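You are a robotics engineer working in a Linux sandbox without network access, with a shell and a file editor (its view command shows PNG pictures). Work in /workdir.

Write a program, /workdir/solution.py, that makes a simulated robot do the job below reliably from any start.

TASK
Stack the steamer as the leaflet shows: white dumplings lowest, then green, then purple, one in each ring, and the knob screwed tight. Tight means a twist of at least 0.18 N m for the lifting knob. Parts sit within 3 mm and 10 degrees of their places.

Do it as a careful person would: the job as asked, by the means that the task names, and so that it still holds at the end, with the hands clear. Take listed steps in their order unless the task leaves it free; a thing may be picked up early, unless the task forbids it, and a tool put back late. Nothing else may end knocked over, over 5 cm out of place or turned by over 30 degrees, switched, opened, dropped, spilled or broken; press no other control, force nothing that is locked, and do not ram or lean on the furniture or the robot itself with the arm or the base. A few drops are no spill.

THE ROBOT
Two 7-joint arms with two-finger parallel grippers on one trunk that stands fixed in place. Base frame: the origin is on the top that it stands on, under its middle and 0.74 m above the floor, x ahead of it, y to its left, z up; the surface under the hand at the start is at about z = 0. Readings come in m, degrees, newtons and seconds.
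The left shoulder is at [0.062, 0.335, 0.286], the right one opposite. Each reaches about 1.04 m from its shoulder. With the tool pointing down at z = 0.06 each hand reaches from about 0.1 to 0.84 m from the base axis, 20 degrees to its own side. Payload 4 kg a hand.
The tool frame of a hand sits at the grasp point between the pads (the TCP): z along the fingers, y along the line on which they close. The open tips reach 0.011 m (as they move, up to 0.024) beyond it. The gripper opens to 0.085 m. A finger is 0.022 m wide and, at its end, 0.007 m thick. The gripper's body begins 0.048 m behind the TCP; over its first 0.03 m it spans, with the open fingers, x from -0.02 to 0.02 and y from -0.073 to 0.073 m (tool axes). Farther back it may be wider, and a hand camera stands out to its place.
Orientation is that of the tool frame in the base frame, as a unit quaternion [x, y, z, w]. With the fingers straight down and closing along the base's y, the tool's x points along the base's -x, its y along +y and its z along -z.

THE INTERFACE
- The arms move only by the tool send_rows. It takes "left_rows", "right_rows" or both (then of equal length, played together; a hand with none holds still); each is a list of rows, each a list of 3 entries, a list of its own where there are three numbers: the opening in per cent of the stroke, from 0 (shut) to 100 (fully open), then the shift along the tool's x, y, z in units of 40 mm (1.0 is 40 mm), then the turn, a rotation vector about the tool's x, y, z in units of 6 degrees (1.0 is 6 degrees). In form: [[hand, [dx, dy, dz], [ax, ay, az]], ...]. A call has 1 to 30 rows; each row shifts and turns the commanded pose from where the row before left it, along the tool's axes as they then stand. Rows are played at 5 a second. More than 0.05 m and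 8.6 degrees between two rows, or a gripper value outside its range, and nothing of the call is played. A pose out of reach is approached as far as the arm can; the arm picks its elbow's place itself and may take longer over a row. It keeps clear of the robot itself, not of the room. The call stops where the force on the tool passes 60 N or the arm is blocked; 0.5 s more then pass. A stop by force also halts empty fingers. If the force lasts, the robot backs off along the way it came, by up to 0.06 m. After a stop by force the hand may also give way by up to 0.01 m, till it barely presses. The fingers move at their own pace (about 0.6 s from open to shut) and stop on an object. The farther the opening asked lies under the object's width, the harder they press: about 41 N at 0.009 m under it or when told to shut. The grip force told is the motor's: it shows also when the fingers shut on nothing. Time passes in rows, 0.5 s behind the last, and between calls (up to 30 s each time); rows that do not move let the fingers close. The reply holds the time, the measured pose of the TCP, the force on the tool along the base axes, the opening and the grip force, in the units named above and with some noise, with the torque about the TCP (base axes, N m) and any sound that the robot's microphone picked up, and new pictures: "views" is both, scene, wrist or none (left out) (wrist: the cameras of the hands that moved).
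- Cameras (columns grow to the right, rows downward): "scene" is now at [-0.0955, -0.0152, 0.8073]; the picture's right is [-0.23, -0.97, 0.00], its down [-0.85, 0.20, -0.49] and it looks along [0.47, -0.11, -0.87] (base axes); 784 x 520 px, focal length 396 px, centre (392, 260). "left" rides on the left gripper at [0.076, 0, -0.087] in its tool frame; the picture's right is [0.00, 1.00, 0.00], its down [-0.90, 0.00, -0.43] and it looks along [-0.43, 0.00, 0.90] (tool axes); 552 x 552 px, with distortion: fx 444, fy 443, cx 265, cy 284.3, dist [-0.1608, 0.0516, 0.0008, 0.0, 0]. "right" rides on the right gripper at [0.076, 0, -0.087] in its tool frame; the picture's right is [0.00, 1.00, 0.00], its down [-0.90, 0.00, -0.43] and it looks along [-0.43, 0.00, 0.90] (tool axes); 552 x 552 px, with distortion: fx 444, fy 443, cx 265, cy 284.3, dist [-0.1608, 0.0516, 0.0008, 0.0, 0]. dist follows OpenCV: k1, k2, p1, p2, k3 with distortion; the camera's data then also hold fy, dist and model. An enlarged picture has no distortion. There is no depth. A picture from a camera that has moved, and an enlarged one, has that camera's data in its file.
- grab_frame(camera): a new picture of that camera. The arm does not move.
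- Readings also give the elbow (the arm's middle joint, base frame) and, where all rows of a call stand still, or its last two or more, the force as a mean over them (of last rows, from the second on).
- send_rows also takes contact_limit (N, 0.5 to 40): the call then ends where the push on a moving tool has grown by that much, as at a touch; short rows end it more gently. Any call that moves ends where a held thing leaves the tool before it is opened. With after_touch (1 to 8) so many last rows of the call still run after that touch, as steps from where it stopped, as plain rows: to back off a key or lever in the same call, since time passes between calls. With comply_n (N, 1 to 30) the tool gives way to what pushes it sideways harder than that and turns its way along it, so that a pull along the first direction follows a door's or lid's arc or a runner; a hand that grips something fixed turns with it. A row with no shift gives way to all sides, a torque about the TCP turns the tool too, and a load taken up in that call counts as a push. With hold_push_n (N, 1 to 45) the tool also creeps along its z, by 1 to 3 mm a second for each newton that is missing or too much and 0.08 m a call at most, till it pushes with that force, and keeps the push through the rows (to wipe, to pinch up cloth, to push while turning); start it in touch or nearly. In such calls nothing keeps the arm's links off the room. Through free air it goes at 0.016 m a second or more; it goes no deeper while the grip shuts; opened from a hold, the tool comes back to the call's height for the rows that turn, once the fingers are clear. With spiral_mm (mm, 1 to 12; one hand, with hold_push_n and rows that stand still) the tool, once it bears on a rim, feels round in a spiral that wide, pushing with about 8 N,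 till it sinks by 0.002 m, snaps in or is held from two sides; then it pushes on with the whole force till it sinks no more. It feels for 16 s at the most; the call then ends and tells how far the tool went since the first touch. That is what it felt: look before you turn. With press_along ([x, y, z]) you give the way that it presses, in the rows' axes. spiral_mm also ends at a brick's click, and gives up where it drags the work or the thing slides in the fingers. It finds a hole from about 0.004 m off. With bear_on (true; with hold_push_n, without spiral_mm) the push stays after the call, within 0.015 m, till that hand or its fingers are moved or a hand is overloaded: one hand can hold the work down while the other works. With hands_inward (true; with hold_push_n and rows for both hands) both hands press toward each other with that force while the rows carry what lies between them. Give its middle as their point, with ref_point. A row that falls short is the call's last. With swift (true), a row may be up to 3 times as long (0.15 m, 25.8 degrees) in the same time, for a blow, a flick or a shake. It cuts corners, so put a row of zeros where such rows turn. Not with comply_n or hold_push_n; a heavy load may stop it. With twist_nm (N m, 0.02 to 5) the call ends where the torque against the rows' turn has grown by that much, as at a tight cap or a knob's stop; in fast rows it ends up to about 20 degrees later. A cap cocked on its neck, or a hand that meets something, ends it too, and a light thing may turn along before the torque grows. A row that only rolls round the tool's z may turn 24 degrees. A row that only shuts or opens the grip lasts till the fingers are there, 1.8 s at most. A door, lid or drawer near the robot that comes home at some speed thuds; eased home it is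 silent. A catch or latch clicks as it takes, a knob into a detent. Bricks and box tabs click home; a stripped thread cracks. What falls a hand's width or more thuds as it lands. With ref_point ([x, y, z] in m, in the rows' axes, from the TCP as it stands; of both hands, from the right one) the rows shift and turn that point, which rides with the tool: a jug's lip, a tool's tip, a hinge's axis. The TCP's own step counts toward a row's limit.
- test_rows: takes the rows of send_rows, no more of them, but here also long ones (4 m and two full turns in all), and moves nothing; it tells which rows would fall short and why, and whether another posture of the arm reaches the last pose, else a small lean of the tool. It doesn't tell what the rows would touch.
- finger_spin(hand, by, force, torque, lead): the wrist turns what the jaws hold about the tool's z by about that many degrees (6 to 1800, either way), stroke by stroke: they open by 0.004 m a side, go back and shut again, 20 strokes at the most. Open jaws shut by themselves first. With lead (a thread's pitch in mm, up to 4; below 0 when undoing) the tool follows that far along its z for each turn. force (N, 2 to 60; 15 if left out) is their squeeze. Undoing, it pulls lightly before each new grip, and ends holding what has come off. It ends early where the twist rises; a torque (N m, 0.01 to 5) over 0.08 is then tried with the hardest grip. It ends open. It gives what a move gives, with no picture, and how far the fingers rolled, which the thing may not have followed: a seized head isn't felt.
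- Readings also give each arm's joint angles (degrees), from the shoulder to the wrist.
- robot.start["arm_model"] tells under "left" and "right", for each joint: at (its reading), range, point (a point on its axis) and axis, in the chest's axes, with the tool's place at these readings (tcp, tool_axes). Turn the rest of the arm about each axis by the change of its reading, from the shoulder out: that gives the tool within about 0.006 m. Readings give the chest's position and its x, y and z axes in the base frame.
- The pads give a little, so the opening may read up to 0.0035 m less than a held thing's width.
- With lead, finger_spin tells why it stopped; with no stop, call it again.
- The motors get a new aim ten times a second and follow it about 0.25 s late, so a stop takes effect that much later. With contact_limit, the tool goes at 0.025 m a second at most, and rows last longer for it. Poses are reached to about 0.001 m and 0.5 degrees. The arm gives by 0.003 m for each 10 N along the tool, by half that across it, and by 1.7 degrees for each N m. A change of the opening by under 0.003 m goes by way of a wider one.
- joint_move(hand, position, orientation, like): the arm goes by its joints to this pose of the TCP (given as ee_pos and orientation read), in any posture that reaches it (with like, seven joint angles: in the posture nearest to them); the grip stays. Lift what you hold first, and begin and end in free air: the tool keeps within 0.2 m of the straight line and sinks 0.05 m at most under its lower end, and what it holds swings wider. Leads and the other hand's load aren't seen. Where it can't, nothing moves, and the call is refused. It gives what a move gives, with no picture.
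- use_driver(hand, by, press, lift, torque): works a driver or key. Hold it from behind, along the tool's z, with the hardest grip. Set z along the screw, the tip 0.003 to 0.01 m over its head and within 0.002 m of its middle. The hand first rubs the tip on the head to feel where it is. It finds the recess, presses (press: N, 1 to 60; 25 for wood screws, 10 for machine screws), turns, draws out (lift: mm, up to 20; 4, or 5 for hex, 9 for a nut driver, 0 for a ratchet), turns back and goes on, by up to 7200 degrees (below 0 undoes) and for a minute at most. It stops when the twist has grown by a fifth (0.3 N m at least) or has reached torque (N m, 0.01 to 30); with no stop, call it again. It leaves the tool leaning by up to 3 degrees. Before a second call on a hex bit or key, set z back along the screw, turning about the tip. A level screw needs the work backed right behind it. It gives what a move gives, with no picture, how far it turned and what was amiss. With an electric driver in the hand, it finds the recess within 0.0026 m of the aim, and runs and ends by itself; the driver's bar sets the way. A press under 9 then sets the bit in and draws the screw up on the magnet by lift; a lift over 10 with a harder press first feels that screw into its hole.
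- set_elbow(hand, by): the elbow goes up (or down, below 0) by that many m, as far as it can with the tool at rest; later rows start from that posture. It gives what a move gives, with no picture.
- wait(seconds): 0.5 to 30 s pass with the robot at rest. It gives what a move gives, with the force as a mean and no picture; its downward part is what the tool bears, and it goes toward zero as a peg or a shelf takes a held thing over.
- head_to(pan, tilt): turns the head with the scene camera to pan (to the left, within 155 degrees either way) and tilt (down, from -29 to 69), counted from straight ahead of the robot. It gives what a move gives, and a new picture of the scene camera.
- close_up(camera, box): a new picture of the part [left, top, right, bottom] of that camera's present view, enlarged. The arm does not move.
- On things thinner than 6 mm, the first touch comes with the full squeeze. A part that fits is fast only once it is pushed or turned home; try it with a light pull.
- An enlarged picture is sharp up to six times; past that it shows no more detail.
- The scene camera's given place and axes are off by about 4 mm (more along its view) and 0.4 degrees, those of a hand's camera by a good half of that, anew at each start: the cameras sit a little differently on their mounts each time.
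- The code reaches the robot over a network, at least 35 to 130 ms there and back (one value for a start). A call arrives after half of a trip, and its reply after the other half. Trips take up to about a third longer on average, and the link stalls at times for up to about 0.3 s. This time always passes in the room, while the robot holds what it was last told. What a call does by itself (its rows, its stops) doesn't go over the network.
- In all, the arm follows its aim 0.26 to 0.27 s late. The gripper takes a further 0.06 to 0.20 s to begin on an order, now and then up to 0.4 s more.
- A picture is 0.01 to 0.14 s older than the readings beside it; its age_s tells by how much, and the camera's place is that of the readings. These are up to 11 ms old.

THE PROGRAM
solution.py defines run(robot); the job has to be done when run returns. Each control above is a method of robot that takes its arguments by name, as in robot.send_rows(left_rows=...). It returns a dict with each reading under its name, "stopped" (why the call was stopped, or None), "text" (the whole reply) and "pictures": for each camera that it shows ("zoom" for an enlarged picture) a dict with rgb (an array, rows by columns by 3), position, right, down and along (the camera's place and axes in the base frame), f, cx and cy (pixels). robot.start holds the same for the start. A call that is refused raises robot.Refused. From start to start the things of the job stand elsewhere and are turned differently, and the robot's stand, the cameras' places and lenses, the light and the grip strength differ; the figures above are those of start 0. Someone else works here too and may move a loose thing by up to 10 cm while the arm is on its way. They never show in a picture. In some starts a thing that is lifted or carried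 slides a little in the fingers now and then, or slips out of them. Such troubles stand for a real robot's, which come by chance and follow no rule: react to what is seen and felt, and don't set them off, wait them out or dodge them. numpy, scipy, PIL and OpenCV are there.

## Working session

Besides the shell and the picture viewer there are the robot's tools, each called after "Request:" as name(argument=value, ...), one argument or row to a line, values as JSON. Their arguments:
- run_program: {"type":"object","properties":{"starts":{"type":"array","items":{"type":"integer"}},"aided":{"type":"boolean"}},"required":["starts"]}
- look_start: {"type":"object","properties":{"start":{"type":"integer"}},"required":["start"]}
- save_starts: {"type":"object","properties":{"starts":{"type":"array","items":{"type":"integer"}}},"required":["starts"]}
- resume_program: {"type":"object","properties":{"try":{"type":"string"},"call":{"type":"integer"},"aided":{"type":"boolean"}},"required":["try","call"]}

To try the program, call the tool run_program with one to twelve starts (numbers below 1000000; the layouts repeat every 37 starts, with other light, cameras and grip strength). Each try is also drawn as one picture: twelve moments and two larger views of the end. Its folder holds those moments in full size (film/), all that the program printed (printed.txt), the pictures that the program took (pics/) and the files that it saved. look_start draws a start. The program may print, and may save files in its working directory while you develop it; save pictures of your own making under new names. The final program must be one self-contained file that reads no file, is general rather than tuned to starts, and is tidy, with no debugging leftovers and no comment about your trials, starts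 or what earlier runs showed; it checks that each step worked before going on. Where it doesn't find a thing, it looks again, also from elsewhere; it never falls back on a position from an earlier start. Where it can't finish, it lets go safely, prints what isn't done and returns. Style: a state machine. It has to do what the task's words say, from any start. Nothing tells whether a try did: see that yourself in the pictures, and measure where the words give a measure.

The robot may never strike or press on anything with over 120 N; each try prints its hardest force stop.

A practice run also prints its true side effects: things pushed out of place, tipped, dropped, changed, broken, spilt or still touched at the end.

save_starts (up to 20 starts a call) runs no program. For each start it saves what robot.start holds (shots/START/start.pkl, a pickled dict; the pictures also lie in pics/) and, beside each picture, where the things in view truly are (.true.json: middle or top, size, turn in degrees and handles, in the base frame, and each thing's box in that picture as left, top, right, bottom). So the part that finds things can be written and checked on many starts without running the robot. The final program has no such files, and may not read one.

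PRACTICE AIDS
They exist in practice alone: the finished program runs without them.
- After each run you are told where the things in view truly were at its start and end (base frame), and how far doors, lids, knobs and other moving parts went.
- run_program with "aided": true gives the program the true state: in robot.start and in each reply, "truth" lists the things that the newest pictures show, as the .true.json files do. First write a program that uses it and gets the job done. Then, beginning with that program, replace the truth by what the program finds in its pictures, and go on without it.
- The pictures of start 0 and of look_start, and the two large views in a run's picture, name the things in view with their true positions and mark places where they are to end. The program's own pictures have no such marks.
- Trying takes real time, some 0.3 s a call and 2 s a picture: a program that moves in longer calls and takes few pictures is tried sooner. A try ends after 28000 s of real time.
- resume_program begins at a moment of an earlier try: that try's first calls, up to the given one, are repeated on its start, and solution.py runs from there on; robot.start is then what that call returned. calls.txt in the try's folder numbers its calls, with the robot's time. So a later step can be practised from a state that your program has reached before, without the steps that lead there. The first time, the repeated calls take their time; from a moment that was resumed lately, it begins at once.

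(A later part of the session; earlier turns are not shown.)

```bash
cd /workdir && cat src/5_plan.py src/6_body.py
```

```text
# ---------------------------------------------------------------- the planner

TRAVEL_HEIGHT = 0.25        # of the TCP, clear of the rod
OVER_ROD = ROD_TOP + 0.025  # of a carried part's base
AZIMUTHS = np.arange(0.0, 360.0, 15.0)


@dataclass
class Obstacles:
    balls: np.ndarray = ()      # x, y, z, radius
    drums: np.ndarray = ()      # x, y, radius, bottom, top
    boxes: list = ()

    def gap(self, spheres):
        """The least distance from each set of (n, ..., 4) spheres to any obstacle."""
        flat = spheres.reshape(-1, 4).astype(np.float32)
        gap = np.ones(len(flat), np.float32)
        low, high = flat[:, :3].min(0) - 0.12, flat[:, :3].max(0) + 0.12
        x, y, z = np.ascontiguousarray(flat[:, :3].T)
        for *centre, radius in np.asarray(self.balls, np.float32):
            if (centre > low - radius).all() and (centre < high + radius).all():
                distance = np.sqrt((x - centre[0]) ** 2 + (y - centre[1]) ** 2 + (z - centre[2]) ** 2)
                np.minimum(gap, distance - radius, out=gap)
        for cx, cy, radius, bottom, top in np.asarray(self.drums, np.float32):
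            out, over = np.hypot(x - cx, y - cy) - radius, np.maximum(z - top, bottom - z)
            distance = np.hypot(np.maximum(out, 0), np.maximum(over, 0)) + np.minimum(np.maximum(out, over), 0)
            np.minimum(gap, distance, out=gap)
        for box in self.boxes:
            np.minimum(gap, box.distance(flat[:, :3]), out=gap)
        return (gap - flat[:, 3]).reshape(len(spheres), -1).min(1)


def shortfall(gap, least, wanted):
    """What a gap costs: nothing from `wanted` up, 1 at `least`, and no way below that."""
    return np.where(gap < least, np.inf, np.maximum((wanted - gap) / (wanted - least), 0) ** 2)


@dataclass
class Leg:
    """A stretch of a route, for each of n candidates.

    `near` ones are slow and may pass close.  `parts` stands in for the planner's own.
    """

    poses: np.ndarray
    opening: float
    near: bool
    load: np.ndarray = field(default_factory=lambda: np.zeros((0, 4)))
    parts: Obstacles = None


@dataclass
class Route:
    cost: float
    legs: list              # each leg's poses, as (m, 5)
    joints: np.ndarray      # the posture at its end
    choice: int             # which goal it leads to


def straight(start, end, steps):
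    share = np.linspace(0, 1, steps + 1)[1:, None]
    return start[..., None, :] * (1 - share) + end[..., None, :] * share


def swung(start, end, steps, pivot):
    """Like `straight`, but round the upright line through `pivot`."""
    poses = straight(start, end, steps)
    polar = [np.stack([bearing(pose[:, :3] - pivot), apart(pose, pivot)], -1) for pose in (start, end)]
    angle, radius = np.moveaxis(straight(*polar, steps), -1, 0)
    poses[..., :2] = (pivot + radius[..., None] * heading(angle))[..., :2]
    return poses


def route_length(start, poses):
    """The way through (..., m, 5) poses from `start`, in full rows, as it adds up."""
    steps = np.diff(poses, axis=-2, prepend=np.broadcast_to(start, poses[..., :1, :].shape))
    return np.cumsum(np.maximum(np.linalg.norm(steps[..., :3], axis=-1) / 0.04,
                                np.linalg.norm(steps[..., 3:], axis=-1) / 8), -1)


class Planner:
    """Finds clear routes for one arm among things that stand still."""

    def __init__(self, arm, room, parts, robot):
        self.arm = arm
        self.parts = parts
        self.rims = Obstacles(boxes=room.rims())
        self.fixed = Obstacles(balls=robot, boxes=room.furniture())
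        self.pillar = Obstacles(balls=arm.pillar)

    def hand_cost(self, leg, rows):
        poses = leg.poses[rows]
        spheres = placed_spheres(np.vstack([hand_spheres(leg.opening), leg.load]),
                                 poses[..., :3], tool_axes(poses))
        fixed = np.minimum(self.fixed.gap(spheres), self.pillar.gap(spheres))
        parts = (leg.parts or self.parts).gap(spheres)
        if not leg.near:
            return 3 * shortfall(fixed, 0.012, 0.05) + 3 * shortfall(parts, 0.012, 0.035)
        body = spheres[..., FINGER_SPHERES:len(spheres[0, 0]) - len(leg.load), :]
        over_table = (body[..., 2] - body[..., 3]).min((1, 2))
        return (6 * shortfall(fixed, 0.003, 0.035) + 8 * shortfall(parts, 0.0, 0.012)
                + 8 * shortfall(self.rims.gap(spheres[:, -2:]), -0.002, 0.006)
                + shortfall(over_table, 0.012, 0.02))

    def arm_gap(self, points):
        links = self.arm.link_spheres(points)
        moving, fore = links[..., 1:, :], links[..., Arm.UPPER_SPHERES:, :]
        return np.minimum.reduce([self.fixed.gap(moving), self.parts.gap(moving), self.pillar.gap(fore)])

    def arm_cost(self, poses, points, least):
        upper = self.arm.link_spheres(points)[..., 1:Arm.UPPER_SPHERES, :]
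        hand = placed_spheres(hand_spheres(0.06)[FINGER_SPHERES::2], poses[..., :3], tool_axes(poses))
        own = (np.linalg.norm(hand[..., :, None, :3] - upper[..., None, :, :3], axis=-1)
               - hand[..., :, None, 3] - upper[..., None, :, 3]).min((1, 2, 3))
        return 6 * shortfall(self.arm_gap(points), least, 0.05) + 3 * shortfall(own, 0.01, 0.04)

    def routes(self, joints, start, goals, heights, opening, then=lambda goals: [],
               load=np.zeros((0, 4)), extra=0.0, keep=1):
        """The best clear routes from `start` to one of the `goals`, at most one to each goal.

        A route rises to one of `heights` if it starts lower, crosses, comes down on the goal, and
        goes on by the legs that `then` makes from the goals.  `extra` is each goal's own cost.
        """
        tail = then(goals)
        everyone = np.arange(len(goals))
        own_cost = extra + sum((self.hand_cost(leg, everyone) for leg in tail), np.zeros(len(goals)))
        choice, turn, height, curved = (np.array(column) for column in zip(*product(
            everyone, (-360, 0, 360), heights, (False, True))))
        ends = goals[choice]
        ends[:, 3] = start[3] + wrap(ends[:, 3] - start[3]) + turn
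        usable = np.isfinite(own_cost[choice]) & (np.abs(ends[:, 3] - start[3]) < 340)
        choice, ends, height, curved = choice[usable], ends[usable], height[usable], curved[usable]
        if not len(choice):
            return []

        starts = np.tile(start, (len(ends), 1))
        up, over = (at_height(poses, np.maximum(height, poses[:, 2])) for poses in (starts, ends))
        crossing = np.where(curved[:, None, None], swung(up, over, 18, self.arm.foot), straight(up, over, 18))
        head = [Leg(straight(starts, up, 4), opening, True), Leg(crossing, opening, False, load),
                Leg(straight(over, ends, 4), opening, True)]
        legs = head + then(ends)
        poses = np.concatenate([leg.poses for leg in legs], 1)

        postures, points, reached = self.arm.follow(np.tile(joints, (len(ends), 1)), poses)
        least = min(6, self.arm.margin(joints) - 1)
        cost = (own_cost[choice] + 0.03 * route_length(start, poses)[:, -1] + np.where(reached, 0, np.inf)
                + 4 * shortfall(self.arm.margin(postures).min(1), least, 22))

        # A hand or arm that is already too close to something must still be able to leave.
        least = min(0.012, self.arm_gap(self.arm.forward(joints[None])[2])[0] - 0.003)
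        stuck = np.isinf(self.hand_cost(Leg(start[None, None], opening, True), [0])[0])
        found, order = {}, np.argsort(cost)
        order = order[np.isfinite(cost[order])]
        for first in range(0, len(order), 12):
            rows = order[first:first + 12]
            if len(found) >= keep and sorted(r.cost for r in found.values())[keep - 1] < cost[rows[0]] + 0.3:
                break
            total = cost[rows] + self.arm_cost(poses[rows], points[rows], least)
            total += sum(self.hand_cost(leg, rows) for leg in head[int(stuck):])
            for row, value in zip(rows, total):
                if value < (found[choice[row]].cost if choice[row] in found else np.inf):
                    found[choice[row]] = Route(value, [leg.poses[row] for leg in legs],
                                               postures[row, -1], choice[row])
        return sorted(found.values(), key=lambda route: route.cost)[:keep]


@dataclass
class Hold:
    """How a part lies in a hand: its base in the tool's axes, the tilt of the hand at which it is
    upright, and how far the hand's azimuth is ahead of its yaw."""

    kind: Kind
    base: np.ndarray
    tilt: float
    turn: float = 0.0

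    def poses(self, place, azimuth):
        """The hand's poses that stand the part on `place`."""
        return pose_with(self.base, place, azimuth, self.tilt)

    def place(self, pose):
        return pose[:3] + tool_axes(pose) @ self.base

    def load(self):
        up = tool_axes(np.array([0, 0, 0, 0, self.tilt])).T
        if self.kind is not PLATE:
            return np.array([[*(self.base + 0.014 * up @ UP), 0.018]])
        rim = (0.064 * heading(np.arange(0, 360, 20)) + 0.008 * UP) @ up.T
        return np.column_stack([self.base + rim, np.full(len(rim), 0.009)])


def usual_hold(kind, tilt, turn=0.0):
    """The hold with the pads' low corner just over the part's base and its middle well between them."""
    side = 1 if tilt <= 0 else -1
    corner = np.array([side * PAD_HALF_WIDTH, 0, tip_reach(kind.width)])
    past_middle = side * PAD_HALF_WIDTH * (1 - abs(tilt) / 50) + (0.003 if kind is PLATE else 0)
    axes = tool_axes(np.array([0, 0, 0, 0, tilt]))
    return Hold(kind, corner - np.array([past_middle, 0, kind.foot]) @ axes, tilt, turn)


def hover_over(grips):
    """Where the hand looks at a part before it goes down to these grip poses."""
    return shifted(grips, 0.045 * UP - 0.05 * tool_axes(grips)[..., 2])


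def descent(kind, hovers):
    """The legs from the hover poses down to the grip, and the shutting of the fingers."""
    grips = shifted(hovers, 0.05 * tool_axes(hovers)[..., 2] - 0.045 * UP)
    above = shifted(grips, 0.03 * UP)
    return [Leg(straight(hovers, above, 2), kind.gap, True), Leg(straight(above, grips, 3), kind.gap, True),
            Leg(grips[:, None], kind.width, True)]


def withdrawal(poses):
    """Where the hand goes after letting go: up, or back from the rod if it leans towards it."""
    back = np.where(poses[..., 4:5] > 30, 0.06, 0.0)
    return shifted(poses, (0.065 - back / 2) * UP - back * heading(poses[..., 3]))


def looking_at(point, azimuth, tilt, distance):
    """The poses from which a hand's camera has `point` in the middle of its picture."""
    return pose_with(sight_line(distance)[-1, :3], point, azimuth, tilt)


def sight_line(distance):
    """Small spheres along a hand camera's line of sight, in the tool's axes."""
    along = np.array([-np.sin(np.radians(CAMERA_LEAN)), 0, np.cos(np.radians(CAMERA_LEAN))])
    return chain(CAMERA_PLACE + 0.1 * along, CAMERA_PLACE + distance * along, [0.012] * 12)


# ---------------------------------------------------------------- the robot

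class Slipped(Exception):
    """The held part has left the fingers."""


class Hindered(Exception):
    """A move ended short of its goal."""


class Hand:
    """One arm with its gripper and camera, and the pose that it was last told to take."""

    def __init__(self, body, name):
        self.body = body
        self.name = name
        self.arm = Arm(body.robot.start, name)
        self.opening = STROKE
        self.rest = self.arm.rest_posture(0)
        self.parked = False
        self.calibrated = False
        self.aim_at(*self.frame)

    def reading(self, what):
        return np.array(self.body.readings[f"{self.name}_{what}"])

    @property
    def frame(self):
        return self.reading("ee_pos"), Rotation.from_quat(self.reading("orientation")).as_matrix()

    @property
    def pose(self):
        return pose_of(*self.frame)

    @property
    def joints(self):
        return np.radians(self.reading("joint angles"))

    def spheres(self):
        points = self.arm.forward(self.joints[None])[2][0]
        return np.vstack([placed_spheres(hand_spheres(float(self.reading("opening"))), *self.frame),
                          self.arm.link_spheres(points)])

    def aim_at(self, position, axes):
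        self.aim_position, self.aim_axes = np.array(position), axes

    def correct_aim(self):
        """Draw the remembered pose towards the measured one, which scatters round the true one."""
        position, axes = self.frame
        turn = Rotation.from_matrix(axes @ self.aim_axes.T).as_rotvec()
        if np.linalg.norm(position - self.aim_position) > 0.005 or np.linalg.norm(turn) > 0.025:
            self.aim_at(position, axes)
        else:
            self.aim_at(self.aim_position + 0.4 * (position - self.aim_position),
                        Rotation.from_rotvec(0.2 * turn).as_matrix() @ self.aim_axes)

    def sampled(self, legs, speed):
        """The poses, one for each row, that lead along the legs and ease in and out of each."""
        start, result = pose_of(self.aim_position, self.aim_axes), []
        for leg in legs:
            leg = np.array(leg, float).reshape(-1, 5)
            leg[:, 3] -= 360 * np.round((leg[0, 3] - start[3]) / 360)
            way = np.append(0, route_length(start, leg))
            if way[-1] < 0.02 and len(legs) > 1:
                continue
            full_rows = way[-1] * 0.2 / speed
            shares = np.ones(int(np.ceil(full_rows + 1)) if full_rows > 0.5 else 1)
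            shares[[0, -1]] = 0.5
            stops = np.cumsum(shares) / shares.sum() * way[-1]
            result.extend(np.column_stack([np.interp(stops, way, column) for column in np.vstack([start, leg]).T]))
            start = leg[-1]
        return result

    def rows_through(self, poses):
        position, axes, rows = self.aim_position, self.aim_axes, []
        for pose in poses:
            goal = tool_axes(pose)
            turn = Rotation.from_matrix(axes.T @ goal).as_rotvec(degrees=True)
            rows.append([100 * self.opening / STROKE, ((pose[:3] - position) @ axes / 0.04).tolist(),
                         (turn / 6).tolist()])
            position, axes = pose[:3], goal
        return rows

    def send(self, rows, **options):
        reply = self.body.call("send_rows", **{f"{self.name}_rows": rows}, **options)
        self.parked = False
        return reply["stopped"] or ("out of reach" if "out of reach" in reply["text"] else None)

    def move(self, *legs, speed=0.2, touch=None):
        """Go along the legs.  With `touch` (N), stop at a contact and return whether there was one."""
        poses = self.sampled(legs, speed)
        options = {} if touch is None else {"contact_limit": touch}
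        for first in range(0, len(poses), 30):
            part = poses[first:first + 30]
            stopped = self.send(self.rows_through(part), **options)
            if stopped:
                self.aim_at(*self.frame)
                if "left the tool" in stopped:
                    raise Slipped
                if touch is None or "as much as was asked" not in stopped:
                    raise Hindered(stopped)
                return True
            self.aim_at(part[-1][:3], tool_axes(part[-1]))
            self.correct_aim()
        return False

    def settle(self, pose, within=0.0006):
        """Go to a pose nearby, and again while the hand is off to the side."""
        for _ in range(4):
            self.move(pose, speed=0.08)
            if apart(self.pose, pose) < within:
                break

    def feel_down(self, pose, force, beyond=0.003):
        """Lower the hand to a little under a pose, slowly at the end.

        Returns how far over that pose it met something, or None.
        """
        near = shifted(pose, 0.005 * UP)
        touched = self.aim_position[2] > near[2] + 0.001 and self.move(near, speed=0.025, touch=force)
        touched = touched or self.move(shifted(pose, -beyond * UP), speed=0.007, touch=force)
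        over = self.pose[2] - pose[2]
        return over if touched or over > 0.0025 - beyond else None

    def in_reach(self, *legs):
        """Whether the robot itself expects to get through these legs."""
        poses = self.sampled(legs, 0.2)
        poses = poses[(len(poses) - 1) % (1 + len(poses) // 30)::1 + len(poses) // 30]
        return not poses or "fall short" not in self.body.call(
            "test_rows", **{f"{self.name}_rows": self.rows_through(poses)})["text"]

    def grip(self, opening):
        """Set the fingers, and return how far apart they end."""
        self.opening = opening
        self.send(self.still_rows(1))
        return float(self.reading("opening"))

    def still_rows(self, count, turn=0.0):
        return [[100 * self.opening / STROKE, [0, 0, 0], [0, 0, turn / count / 6]]] * count

    def roll(self, angle, step, **options):
        """Turn about the tool's z, by at most `step` a row.  Returns whether the twist ended it."""
        stopped = self.send(self.still_rows(max(int(np.ceil(abs(angle) / step)), 1), angle), **options)
        self.aim_at(*self.frame)
        if stopped in (None, "out of reach"):
            return False
        if "torque grew" not in stopped:
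            raise Hindered(stopped)
        return True

    def feel_round(self, force, width):
        """Push down, feeling round in a spiral till the held part sinks."""
        self.send(self.still_rows(1), hold_push_n=force, spiral_mm=width / MM,
                  press_along=(-UP @ self.aim_axes).tolist())
        self.aim_at(*self.frame)

    def room_to_roll(self):
        """How far the joints let the tool turn clockwise and anticlockwise, after a move."""
        return np.abs(self.body.readings.get(f"{self.name} joints allow a turn about the tool's z of", (150, 150)))

    def swing_to(self, joints):
        tcp, tool = (part[0] for part in self.arm.forward(joints[None])[:2])
        reply = self.body.call("joint_move", hand=self.name, position=tcp.tolist(),
                               orientation=Rotation.from_matrix(tool).as_quat().tolist(),
                               like=np.degrees(joints).tolist())
        self.parked = False
        self.aim_at(tcp, tool)
        self.correct_aim()
        if reply["stopped"]:
            raise Hindered(reply["stopped"])


class Body:
    """The robot: its newest readings, its hands, and what is known of its cameras."""

    def __init__(self, robot):
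        self.robot = robot
        self.readings = robot.start
        self.hands = [Hand(self, name) for name in HANDS]
        self.mounts = {camera: np.zeros(6) for camera in ("scene", *HANDS)}
        self.tints = {camera: np.zeros(3) for camera in ("scene", *HANDS)}

    def call(self, control, **arguments):
        reply = getattr(self.robot, control)(**arguments)
        if "left_ee_pos" in reply:
            self.readings = reply
        return reply

    def other(self, hand):
        return self.hands[1 - self.hands.index(hand)]

    def spheres(self):
        return np.vstack([TRUNK, *(part for hand in self.hands for part in (hand.arm.pillar, hand.spheres()))])

    def view(self, camera, picture, blinds=(), robot=None):
        return View(picture, self.mounts[camera], self.tints[camera],
                    self.spheres() if robot is None else robot, blinds)

    def look(self, hand, blinds=()):
        """A new view from a hand.  Its camera's place is reckoned from the TCP, by which the hand is led."""
        picture = self.call("grab_frame", camera=hand.name)["pictures"][hand.name]
        position, axes = hand.frame
        return self.view(hand.name, {**picture, "position": position + axes @ CAMERA_PLACE}, blinds)

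    def turn_head(self, pan, tilt, blinds=()):
        return self.view("scene", self.call("head_to", pan=pan, tilt=tilt)["pictures"]["scene"], blinds)

    def enlarge(self, camera, view, points):
        """An enlarged view of the part of `view` that holds these points, or `view` if they are outside."""
        pixels = view.project(points)
        half = np.max(np.ptp(pixels, axis=0) / view.size) * view.size / 2
        half = np.clip(half, view.size / 12, view.size / 2 - 1)
        middle = (pixels.min(0) + pixels.max(0)) / 2
        if (middle < 0).any() or (middle > view.size).any():
            return view
        middle = np.clip(middle, half, view.size - half)
        box = [int(round(edge)) for edge in (*(middle - half), *(middle + half))]
        picture = self.call("close_up", camera=camera, box=box)["pictures"]["zoom"]
        return self.view(camera, {**picture, "position": view.picture["position"]}, view.blinds)
```

```bash
cd /workdir && cat src/7_bench.py && sed -n 1,330p src/8_job.py
```

```text
# ---------------------------------------------------------------- what is known of the table

SEEN = 0.45                 # the share of a part's outline that has to fit where it is expected
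RING_SLACK = 0.0025         # how far a dumpling may be seen from the middle of its ring


def circle_round(centre, radius):
    return centre + radius * heading(np.arange(0.0, 360.0, 15.0))


def seat_height(kind, tier):
    """The height of a part's base in the finished stack."""
    plate = COLLAR_TOP + tier * TIER
    return plate + (PLATE_SKIN if kind in DUMPLINGS else HUB_HEIGHT if kind is SLEEVE else 0.0)


class Bench:
    """The room, the stand, the parts that are stacked on it and those that still lie about."""

    def __init__(self, room):
        self.room = room
        self.stand = None
        self.stacked = []
        self.loose = []

    def of_kind(self, kind):
        """The loose parts of a kind, without those that the fingers keep missing."""
        return [thing for thing in self.loose if thing.kind is kind and thing.misses < 3]

    def still_loose(self, kind):
        return kind.count - sum(thing.kind is kind for thing in self.stacked)

    def steps_left(self):
        return [(kind, tier) for number, (kind, tier) in enumerate(STEPS)
                if sum(later is kind for later, _ in STEPS[number:]) <= self.still_loose(kind)]

    @property
    def tiers(self):
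        return PLATE.count - self.still_loose(PLATE)

    @property
    def top_plate(self):
        return next((thing for thing in reversed(self.stacked) if thing.kind is PLATE), None)

    def rings(self):
        plate = self.top_plate
        return plate.at + RING_CIRCLE * heading(plate.yaw + np.arange(0, 360, 90)) + PLATE_SKIN * UP

    def top_dumplings(self):
        return [thing for thing in self.stacked
                if thing.kind in DUMPLINGS and thing.at[2] > self.top_plate.at[2]]

    def free_rings(self):
        return np.array([ring for ring in self.rings()
                         if all(apart(ring, thing.at) > 0.02 for thing in self.top_dumplings())])

    def floor(self, point):
        """The height of whatever a part at this place stands on."""
        if self.stand is not None and apart(point, self.stand.at) < PLATE.radius:
            return STAND.height if self.top_plate is None else self.top_plate.at[2] + PLATE_SKIN
        return self.room.floor(point)

    def top_plate_seen(self, fit):
        """Carry the stack along to where its top plate is seen."""
        plate = self.top_plate
        middle, turn = plate.at * [1, 1, 0], wrap(fit.yaw - plate.yaw, 90)
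        for thing in (self.stand, *self.stacked):
            thing.at = fit.at * [1, 1, 0] + about_z(turn) @ (thing.at - middle)
            thing.yaw += turn
        self.stand.at = plate.at * [1, 1, 0]

    def read_top_tier(self, view):
        """List what a view from above shows on the top plate; a dumpling off its ring counts as loose."""
        tier = self.tiers - 1
        kind, level, rings = DUMPLINGS[tier], self.top_plate.at[2], self.rings()
        self.stacked = [thing for thing in self.stacked if thing.at[2] <= level]
        self.loose = [thing for thing in self.loose if apart(thing.at, self.stand.at) > PLATE.radius]
        between = rings.mean(0) + (rings - rings.mean(0)) @ about_z(45).T
        seen = []
        for base, fit, _ in sorted((fit_outline(view, kind, start, span=0.02) for start in (*rings, *between)),
                                   key=lambda entry: -entry[1]):
            if fit > SEEN and all(apart(base, other) > 1.5 * kind.radius for other in seen):
                seen.append(base)
                (self.stacked if apart(base, rings).min() < RING_SLACK else self.loose).append(Thing(kind, base))
        rod, fit, _ = fit_outline(view, ROD_END, self.stand.at, span=0.003)
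        if fit > 0.7 and apart(rod, self.stand.at) < 0.0025:
            self.stand.at = rod
        sleeve = Thing(SLEEVE, self.stand.at + seat_height(SLEEVE, tier) * UP)
        knob, fit, _ = fit_outline(view, KNOB, self.stand.at + KNOB_LOOSE * UP)
        if fit > SEEN and apart(knob, self.stand.at) < 0.004:
            self.stacked += [sleeve, Thing(KNOB, knob)]
        elif fit_outline(view, SLEEVE, sleeve.at, span=0.003)[1] > 0.6:
            self.stacked.append(sleeve)

    def blinds(self, stack=True):
        """The leaflet, whose print looks like parts, and the stack, whose parts are not loose."""
        blinds = [self.room.leaflet.face()]
        if stack and self.stand is not None:
            top = STAND.height if self.top_plate is None else self.top_plate.at[2] + PLATE_SKIN
            rim = circle_round(self.stand.at, STAND.radius + 0.002)
            blinds.append(np.vstack([rim, rim + top * UP]))
            rod = circle_round(self.stand.at, 0.008)
            blinds.append(np.vstack([rod, rod + ROD_TOP * UP]))
            for thing in self.stacked[-5:]:
                if thing.kind is not PLATE:
                    rim = circle_round(thing.at, thing.kind.radius + 0.002)
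                    blinds.append(np.vstack([rim, rim + thing.kind.height * UP]))
        return blinds

    def obstacles(self, without=None, rod=True):
        balls, drums = [], []
        if self.stand is not None:
            top = STAND.height if self.top_plate is None else self.top_plate.at[2] - 0.002
            drums += [(*self.stand.at[:2], STAND.radius, 0, top), (*self.stand.at[:2], 0.012, 0, COLLAR_TOP - 0.004)]
            drums += [(*self.stand.at[:2], 0.0057, 0, ROD_TOP)] if rod else []
        for thing in self.loose + (self.top_dumplings() if self.top_plate else []):
            x, y, z = thing.at
            if thing is without:
                continue
            if thing.kind in DUMPLINGS:
                balls.append((x, y, z + 0.0105, 0.02))
            elif thing.kind is PLATE:
                drums += [(x, y, PLATE.radius, 0, z + 0.006), (x, y, 0.011, 0, z + HUB_HEIGHT)]
            else:
                drums.append((x, y, thing.kind.radius, 0, z + thing.kind.height))
        return Obstacles(balls, drums)

    def take_in(self, view, centre, half_size, sure=True):
        """Bring the small loose parts up to date from a view.  Returns those that it shows.

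        Only a `sure` view moves known parts and drops those whose places it shows empty.
        """
        shown = []
        for kind in SMALL:
            known = [thing for thing in self.loose if thing.kind is kind]
            for thing in known if sure else []:
                if view.sample(view.clear, circle_round(thing.at + 0.015 * UP, kind.radius)).mean() > 0.4:
                    base, fit, *_ = fit_small(view, kind, thing.at)
                    if fit > SEEN and colour_shares(view, kind, base)[0] > (0.3 if fit > 0.55 else 0.5):
                        thing.at = np.append(base[:2], self.floor(base))
                        shown.append(thing)
            for base in find_small(view, self, kind, centre, half_size):
                if (any(apart(base, plate.at) < PLATE.radius for plate in self.of_kind(PLATE))
                        or Obstacles(view.robot).gap(np.append(base, 0.0)[None])[0] < 0.005):
                    continue
                same = min((thing for thing in known if apart(thing.at, base) < 0.02),
                           key=lambda thing: apart(thing.at, base), default=None)
                if same is None:
                    same = Thing(kind, base)
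                    self.loose.append(same)
                if same not in shown:
                    same.at = base if sure else same.at
                    shown.append(same)
            for thing in known if sure else []:
                rim = circle_round(thing.at + 0.015 * UP, kind.radius + 0.01)
                if thing not in shown and view.sample(view.clear, rim).mean() > 0.9:
                    if colour_shares(view, kind, thing.at)[0] < 0.3:
                        self.loose.remove(thing)
        return shown

    def free_spots(self, kind):
        """Places in the middle of the table with room round them, best first."""
        middle = np.array([0.3, self.stand.at[1] / 2, 0.0])
        spots = level_grid(middle, 0.25, 0.02).reshape(-1, 3)
        probes = np.column_stack([spots + 0.002 * UP, np.full(len(spots), kind.radius)])[:, None]
        room = np.minimum.reduce([
            self.obstacles().gap(probes), Obstacles(boxes=self.room.rims()).gap(probes) + 0.025,
            Obstacles(balls=TRUNK, boxes=self.room.furniture()).gap(probes) - 0.04])
        order = np.argsort(apart(spots, middle) - 4 * np.minimum(room, 0.06))
        chosen = []
        for spot in spots[order[room[order] > 0.032]]:
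            if len(chosen) < 6 and all(apart(spot, other) > 0.05 for other in chosen):
                chosen.append(spot + self.room.floor(spot) * UP)
        return np.array(chosen)


# ---------------------------------------------------------------- the job

GOOD_COST = 4.5             # a route that costs less is taken without looking further
REST_COST = 2.5             # of going by way of the rest posture
ASIDE_COST = 11.0           # of first moving a part to a free spot
TIGHT_NM = 0.32             # the twist that the wrist has to read, well over the 0.18 N m asked
BEAR_DOWN_N = 20            # keeps the free stand from turning with the knob
SETTLING = 0.0009           # a dumpling ends this far beyond its aim, seen from the hand


class State(Enum):
    LOOK_ROUND = auto()
    FIND_STAND = auto()
    CALIBRATE = auto()
    MEASURE_ROD = auto()
    TAKE_STOCK = auto()
    SEARCH = auto()
    CHOOSE = auto()
    APPROACH = auto()
    GRASP = auto()
    CARRY = auto()
    SET_IN_RING = auto()
    THREAD_ON = auto()
    SET_KNOB = auto()
    SCREW_TIGHT = auto()
    PUT_ASIDE = auto()
    INSPECT = auto()
    RECOVER = auto()
    GIVE_UP = auto()
    FINISH = auto()


class CannotFinish(Exception):
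    """The job cannot go on; the argument says why."""


@dataclass
class Pick:
    """A plan to fetch one part: `aside` if it first has to be moved to a better place."""

    cost: float
    hand: Hand
    thing: Thing
    route: Route
    from_rest: bool
    aside: bool


class Job:
    """The state machine.  Each state is the method of its name and returns the next state."""

    def __init__(self, robot):
        self.body = Body(robot)
        self.bench = None
        self.survey = []        # the scene views taken with both arms at rest
        self.landmarks = {}     # for each disc: the scene picture and the pixel that show its middle
        self.measured = set()   # the discs that a calibrated hand has seen
        self.tries = {}
        self.refused = []       # grips that did not work out
        self.pick = None
        self.hold = None
        self.goal = None        # the pose that stands the held part in its place
        self.hint = None        # where a missing part was last
        self.tight = False
        self.reason = ""

    def run(self, state=State.LOOK_ROUND):
        while state is not None:
            try:
                state = getattr(self, state.name.lower())()
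            except (Slipped, Hindered, self.body.robot.Refused) as trouble:
                self.reason = str(trouble) or "a part slipped"
                state = State.RECOVER
            except CannotFinish as trouble:
                self.reason, state = str(trouble), State.GIVE_UP

    def attempt(self, what, most):
        """Count a try at something within the present step, and give up after `most` of them."""
        key = what, len(self.bench.stacked) if self.bench else 0
        self.tries[key] = self.tries.get(key, 0) + 1
        if self.tries[key] > most:
            raise CannotFinish(f"could not {what}")
        return self.tries[key]

    @property
    def step(self):
        return self.bench.steps_left()[0]

    @property
    def hand(self):
        return self.pick.hand

    # -- moving an empty hand

    def planner(self, hand, without=None, other_at_rest=True):
        other = self.body.other(hand)
        spheres = other.arm.spheres(other.rest, STROKE) if other_at_rest else other.spheres()
        return Planner(hand.arm, self.bench.room, self.bench.obstacles(without),
                       np.vstack([TRUNK, other.arm.pillar, spheres]))

    def park(self, hand):
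        if hand.parked:
            return
        planner = self.planner(hand, other_at_rest=False)
        routes = planner.routes(hand.joints, hand.pose, hand.arm.pose_at(hand.rest)[None],
                                (TRAVEL_HEIGHT, 0.35), hand.opening)
        if routes and hand.in_reach(*routes[0].legs):
            hand.move(*routes[0].legs)
        else:
            ways = [at_height(hand.pose, max(hand.pose[2], 0.33)) * [1, 1, 1, 1, lean] for lean in (1, 0.5, 0)]
            hand.move(next((way for way in ways if hand.in_reach(way)), ways[-1]))
        if np.degrees(np.abs(hand.joints - hand.rest).max()) > 12:
            hand.swing_to(hand.rest)
        hand.parked = True

    def park_both(self):
        for hand in sorted(self.body.hands, key=lambda hand: -abs(hand.pose[1])):
            self.park(hand)

    def starts(self, hand):
        """Where a hand's next route may begin, as (from rest, joints, pose)."""
        ready = hand.arm.ready_posture()
        return ([] if hand.parked else [(False, hand.joints, hand.pose)]) + [(True, ready, hand.arm.pose_at(ready))]

    def go_and_look(self, hands, goals, sight=np.zeros((0, 4)), extra=0.0):
        """Take the best of these hands to the best of the goals.  Returns that hand, or None."""
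        for _ in range(5):
            options = []
            for hand in hands:
                for from_rest, joints, pose in self.starts(hand):
                    routes = self.planner(hand).routes(
                        joints, pose, goals, (0.0, TRAVEL_HEIGHT, 0.33), STROKE,
                        lambda ends: [Leg(ends[:, None], STROKE, True, sight)], extra=extra + self.refusals(goals))
                    detour = REST_COST * (from_rest and not hand.parked)
                    options += [(route.cost + detour, hand, from_rest, route) for route in routes]
                    if routes and routes[0].cost < GOOD_COST:
                        break
            if not options:
                break
            _, hand, from_rest, route = min(options, key=lambda option: option[0])
            self.set_out(hand, from_rest, STROKE)
            if hand.in_reach(*route.legs[:3]):
                hand.move(*route.legs[:3])
                return hand
            self.refused.append(goals[route.choice])
        return None

    def set_out(self, hand, from_rest, opening):
        self.park(self.body.other(hand))
        if from_rest:
            self.park(hand)
            hand.swing_to(hand.arm.ready_posture())
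        hand.opening = opening

    def ready_hands(self, place):
        """The hands with a calibrated camera, the handiest for that place first."""
        return sorted((hand for hand in self.body.hands if hand.calibrated),
                      key=lambda hand: apart(hand.arm.foot, place) + 0.15 * hand.parked)

    # -- getting to know the room

    def look_round(self):
        """Find the room's bounds, fold both arms away and photograph the table."""
        body = self.body
        views = [body.turn_head(pan, 62) for pan in (-22, 22)]
        ahead = level_grid(np.array([0.35, 0.0, 0.0]), 0.35, 0.005).reshape(-1, 3)
        body.tints["scene"] = wood_tint(views[0], ahead)
        self.bench = Bench(TableMap([body.view("scene", view.picture) for view in views]).room())
        furniture = Obstacles(boxes=self.bench.room.furniture())
        for hand in body.hands:
            postures = [hand.arm.rest_posture(outward) for outward in (30, 20, 10, 0, -10)]
            hand.rest = max(postures, key=lambda joints: min(
                furniture.gap(hand.arm.spheres(joints, STROKE)[None, :-13])[0], 0.05))
        self.park_both()
        table = level_grid(np.array([0.25, 0.0, 0.0]), 0.7, 0.005).reshape(-1, 3)
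        for hand in body.hands:
            body.tints[hand.name] = wood_tint(body.look(hand), table[self.bench.room.on_table(table)])
        return State.FIND_STAND

    def scene_views(self, sway=0):
        """The whole table through the scene camera: each half, and that half enlarged."""
        room, views = self.bench.room, []
        for pan, edge in ((-22, room.right), (22, room.left)):
            view = self.body.turn_head(pan + sway, 62, self.bench.blinds())
            half = np.array([(x, y, 0.015) for x in (0.04, room.back - 0.08) for y in (-0.06 * np.sign(edge), edge)])
            views += [self.body.enlarge("scene", view, half), view]
        return views

    def find_stand(self):
        """Tell the plates from the stand's foot by their steam holes."""
        bench = self.bench
        again = self.attempt("find the stand and a plate", 5)
        self.park_both()
        bench.stand, bench.loose, self.landmarks, self.measured = None, [], {}, set()
        self.survey = self.scene_views(sway=(0, -15, 12, -7, 6)[again - 1])
        bare = []
        for middle in TableMap(self.survey).discs(bench.room):
            middle[2] = bench.room.floor(middle)
            view = self.body.enlarge("scene", self.survey[-1], circle_round(middle, 0.09))
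            plate = find_plate(view, middle, 0.02)
            if plate:
                thing = Thing(PLATE, plate.at, plate.yaw)
                bench.loose.append(thing)
            else:
                base, fit, _ = fit_outline(view, STAND, middle * [1, 1, 0], span=0.02)
                thing = Thing(STAND, base)
                bare.append((fit, thing))
            self.landmarks[thing] = view.picture, view.project(thing.at[None])
        if not bare or not bench.loose or (len(bare) > 1 and again < 3):
            return State.FIND_STAND
        bench.stand = max(bare, key=lambda entry: entry[0])[1]
        return State.CALIBRATE

    def calibrate(self):
        """Find how a hand's camera sits on its mount, from several views of one plate."""
        body, bench = self.body, self.bench
        again = self.attempt("calibrate a hand's camera", 5)
        plates = [Thing(PLATE, bench.top_plate.at)] if bench.top_plate else bench.of_kind(PLATE)
        hands = [hand for hand in body.hands if not (hand.calibrated and bench.top_plate)]
        hand, plate = min(product(hands, plates), key=lambda pair: abs(apart(pair[0].arm.foot, pair[1].at) - 0.42))
        sightings, azimuths = [], []
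        for tilt in (CAMERA_LEAN, 50, 0, 35, 12):
            same = np.array([sum(abs(wrap(azimuth - used)) < 50 for used in azimuths) for azimuth in AZIMUTHS])
            goals = looking_at(plate.at, AZIMUTHS, tilt, 0.24 + 0.03 * (again % 3))
            if not self.go_and_look([hand], goals, extra=np.where(same, np.inf, 0.0)):
                continue
            view = body.look(hand)
            fit = find_plate(view, plate.at, 0.11, free=True, least=40)
            if fit and all(apart(fit.at, earlier.at) < 0.015 for _, earlier in sightings):
                sightings.append((view, fit))
                azimuths.append(hand.pose[3])
                plate.at = np.append(fit.at[:2], plate.at[2])
            if len(sightings) == 3:
                break
        if len(sightings) < 2:
            return State.CALIBRATE if bench.top_plate else State.FIND_STAND
        mount, miss = calibrate_mount(sightings, plate.at[2])
        if miss > 3.5:
            return State.CALIBRATE
        body.mounts[hand.name], hand.calibrated = mount, True
        if bench.top_plate:
            return State.INSPECT
        for thing, (view, _) in product(plates, reversed(sightings)):
            fit = find_plate(body.view(hand.name, view.picture), thing.at, 0.025)
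            if fit:
                thing.at, thing.yaw = fit.at, thing.yaw + wrap(fit.yaw - thing.yaw, 90)
                self.measured.add(thing)
        return State.MEASURE_ROD

    def look_down_on_rod(self):
        """A view of the stand from straight over it, and the hand that took it."""
        stand = self.bench.stand
        goals = looking_at(stand.at + ROD_TOP * UP, AZIMUTHS, CAMERA_LEAN, 0.15)
        hand = self.go_and_look(self.ready_hands(stand.at), goals)
        if hand is None:
            raise CannotFinish("could not get a hand over the stand")
        return self.body.look(hand, self.bench.blinds(stack=False)), hand

    def measure_rod(self):
        """Find the bare rod's place by the stand's foot, and its yaw by its square section."""
        stand = self.bench.stand
        self.attempt("find the rod", 6)
        view, hand = self.look_down_on_rod()
        base, fit, _ = fit_outline(view, STAND, stand.at, span=0.03)
        if fit < 0.5:
            discs = [disc for disc in TableMap([view]).discs(self.bench.room)
                     if apart(disc, stand.at) < 0.13 and not find_plate(view, disc, 0.02)]
            if not discs:
                return State.FIND_STAND
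            stand.at = discs[0]
            return State.MEASURE_ROD
        stand.at = base
        if apart(view.position, base) > 0.02:
            return State.MEASURE_ROD
        hand.move(shifted(hand.pose, (base - view.position) * [1, 1, 0]), speed=0.08)
        top = circle_round(base + ROD_SHOULDER * UP, 0.015)
        middle, yaw, clearness = fit_rod(self.body.enlarge(hand.name, self.body.look(hand), top), base)
        if clearness < 0.35 or apart(middle, base) > 0.002:
            return State.MEASURE_ROD
        stand.at, stand.yaw = middle, yaw
        self.measured.add(stand)
        return State.TAKE_STOCK if self.landmarks else State.CHOOSE

    def take_stock(self):
        """Align the scene camera with what the hand has measured, and list the parts."""
        body, bench = self.body, self.bench
        body.mounts["scene"] = align_mount([(*mark, thing.at) for thing, mark in self.landmarks.items()
                                            if thing in self.measured])
        for thing, (picture, pixel) in self.landmarks.items():
            if thing not in self.measured:
                thing.at = body.view("scene", picture).on_plane(pixel, thing.at)[0]
        self.landmarks = {}
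        bench.room = TableMap([body.view("scene", view.picture, robot=view.robot) for view in self.survey]).room()
        for view in self.survey[::2]:
            bench.take_in(body.view("scene", view.picture, bench.blinds(), view.robot),
                          np.array([0.35, 0.0, 0.0]), 0.85, sure=False)
        return State.CHOOSE

    def search(self):
        """Look for the parts of the next kind: with the head, then with a hand where the head cannot see."""
        body, bench = self.body, self.bench
        kind = self.step[0]
        again = self.attempt(f"find a {kind.name}", 5)
        if again == 4:
            bench.loose = [thing for thing in bench.loose if thing.kind is not kind]
        cells = level_grid(np.array([0.35, 0.0, 0.015]), 0.85, 0.02).reshape(-1, 3)
        solid = Obstacles(np.vstack([TRUNK, *(hand.arm.pillar for hand in body.hands)]),
                          [(*bench.stand.at[:2], STAND.radius, 0, 1)], bench.room.furniture())
        cells = cells[bench.room.on_table(cells)]
        cells = cells[solid.gap(np.column_stack([cells, np.zeros(len(cells))])[:, None]) > 0.01]

        def examine(camera, view, centre, half_size):
            if kind is PLATE:
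                self.spot_plates(camera, view)
            bench.take_in(view, centre, half_size, sure=camera != "scene")
            around = np.stack([cells + 0.02 * heading(angle) for angle in (0, 90, 180, 270)])
            return cells[view.sample(view.clear, around).min(0) < 0.5]

        if again % 2:
            for view in self.scene_views()[::2]:
                cells = examine("scene", view, np.array([0.35, 0.0, 0.0]), 0.85)
        hint = bench.stand.at if self.hint is None else self.hint
        for _ in range(10):
            if len(bench.of_kind(kind)) >= (1 if again == 1 else bench.still_loose(kind)) or not len(cells):
                break
            crowd = (apart(cells[:, None], cells[None]) < 0.12).sum(1)
            spot = cells[np.argmax(np.minimum(crowd, 40) / 40 - 2 * apart(cells, hint))]
            azimuth, tilt = (np.ravel(part) for part in np.meshgrid(AZIMUTHS[::2], (CAMERA_LEAN, 0, 50)))
            hand = self.go_and_look(self.ready_hands(spot), looking_at(spot, azimuth, tilt, 0.38),
```

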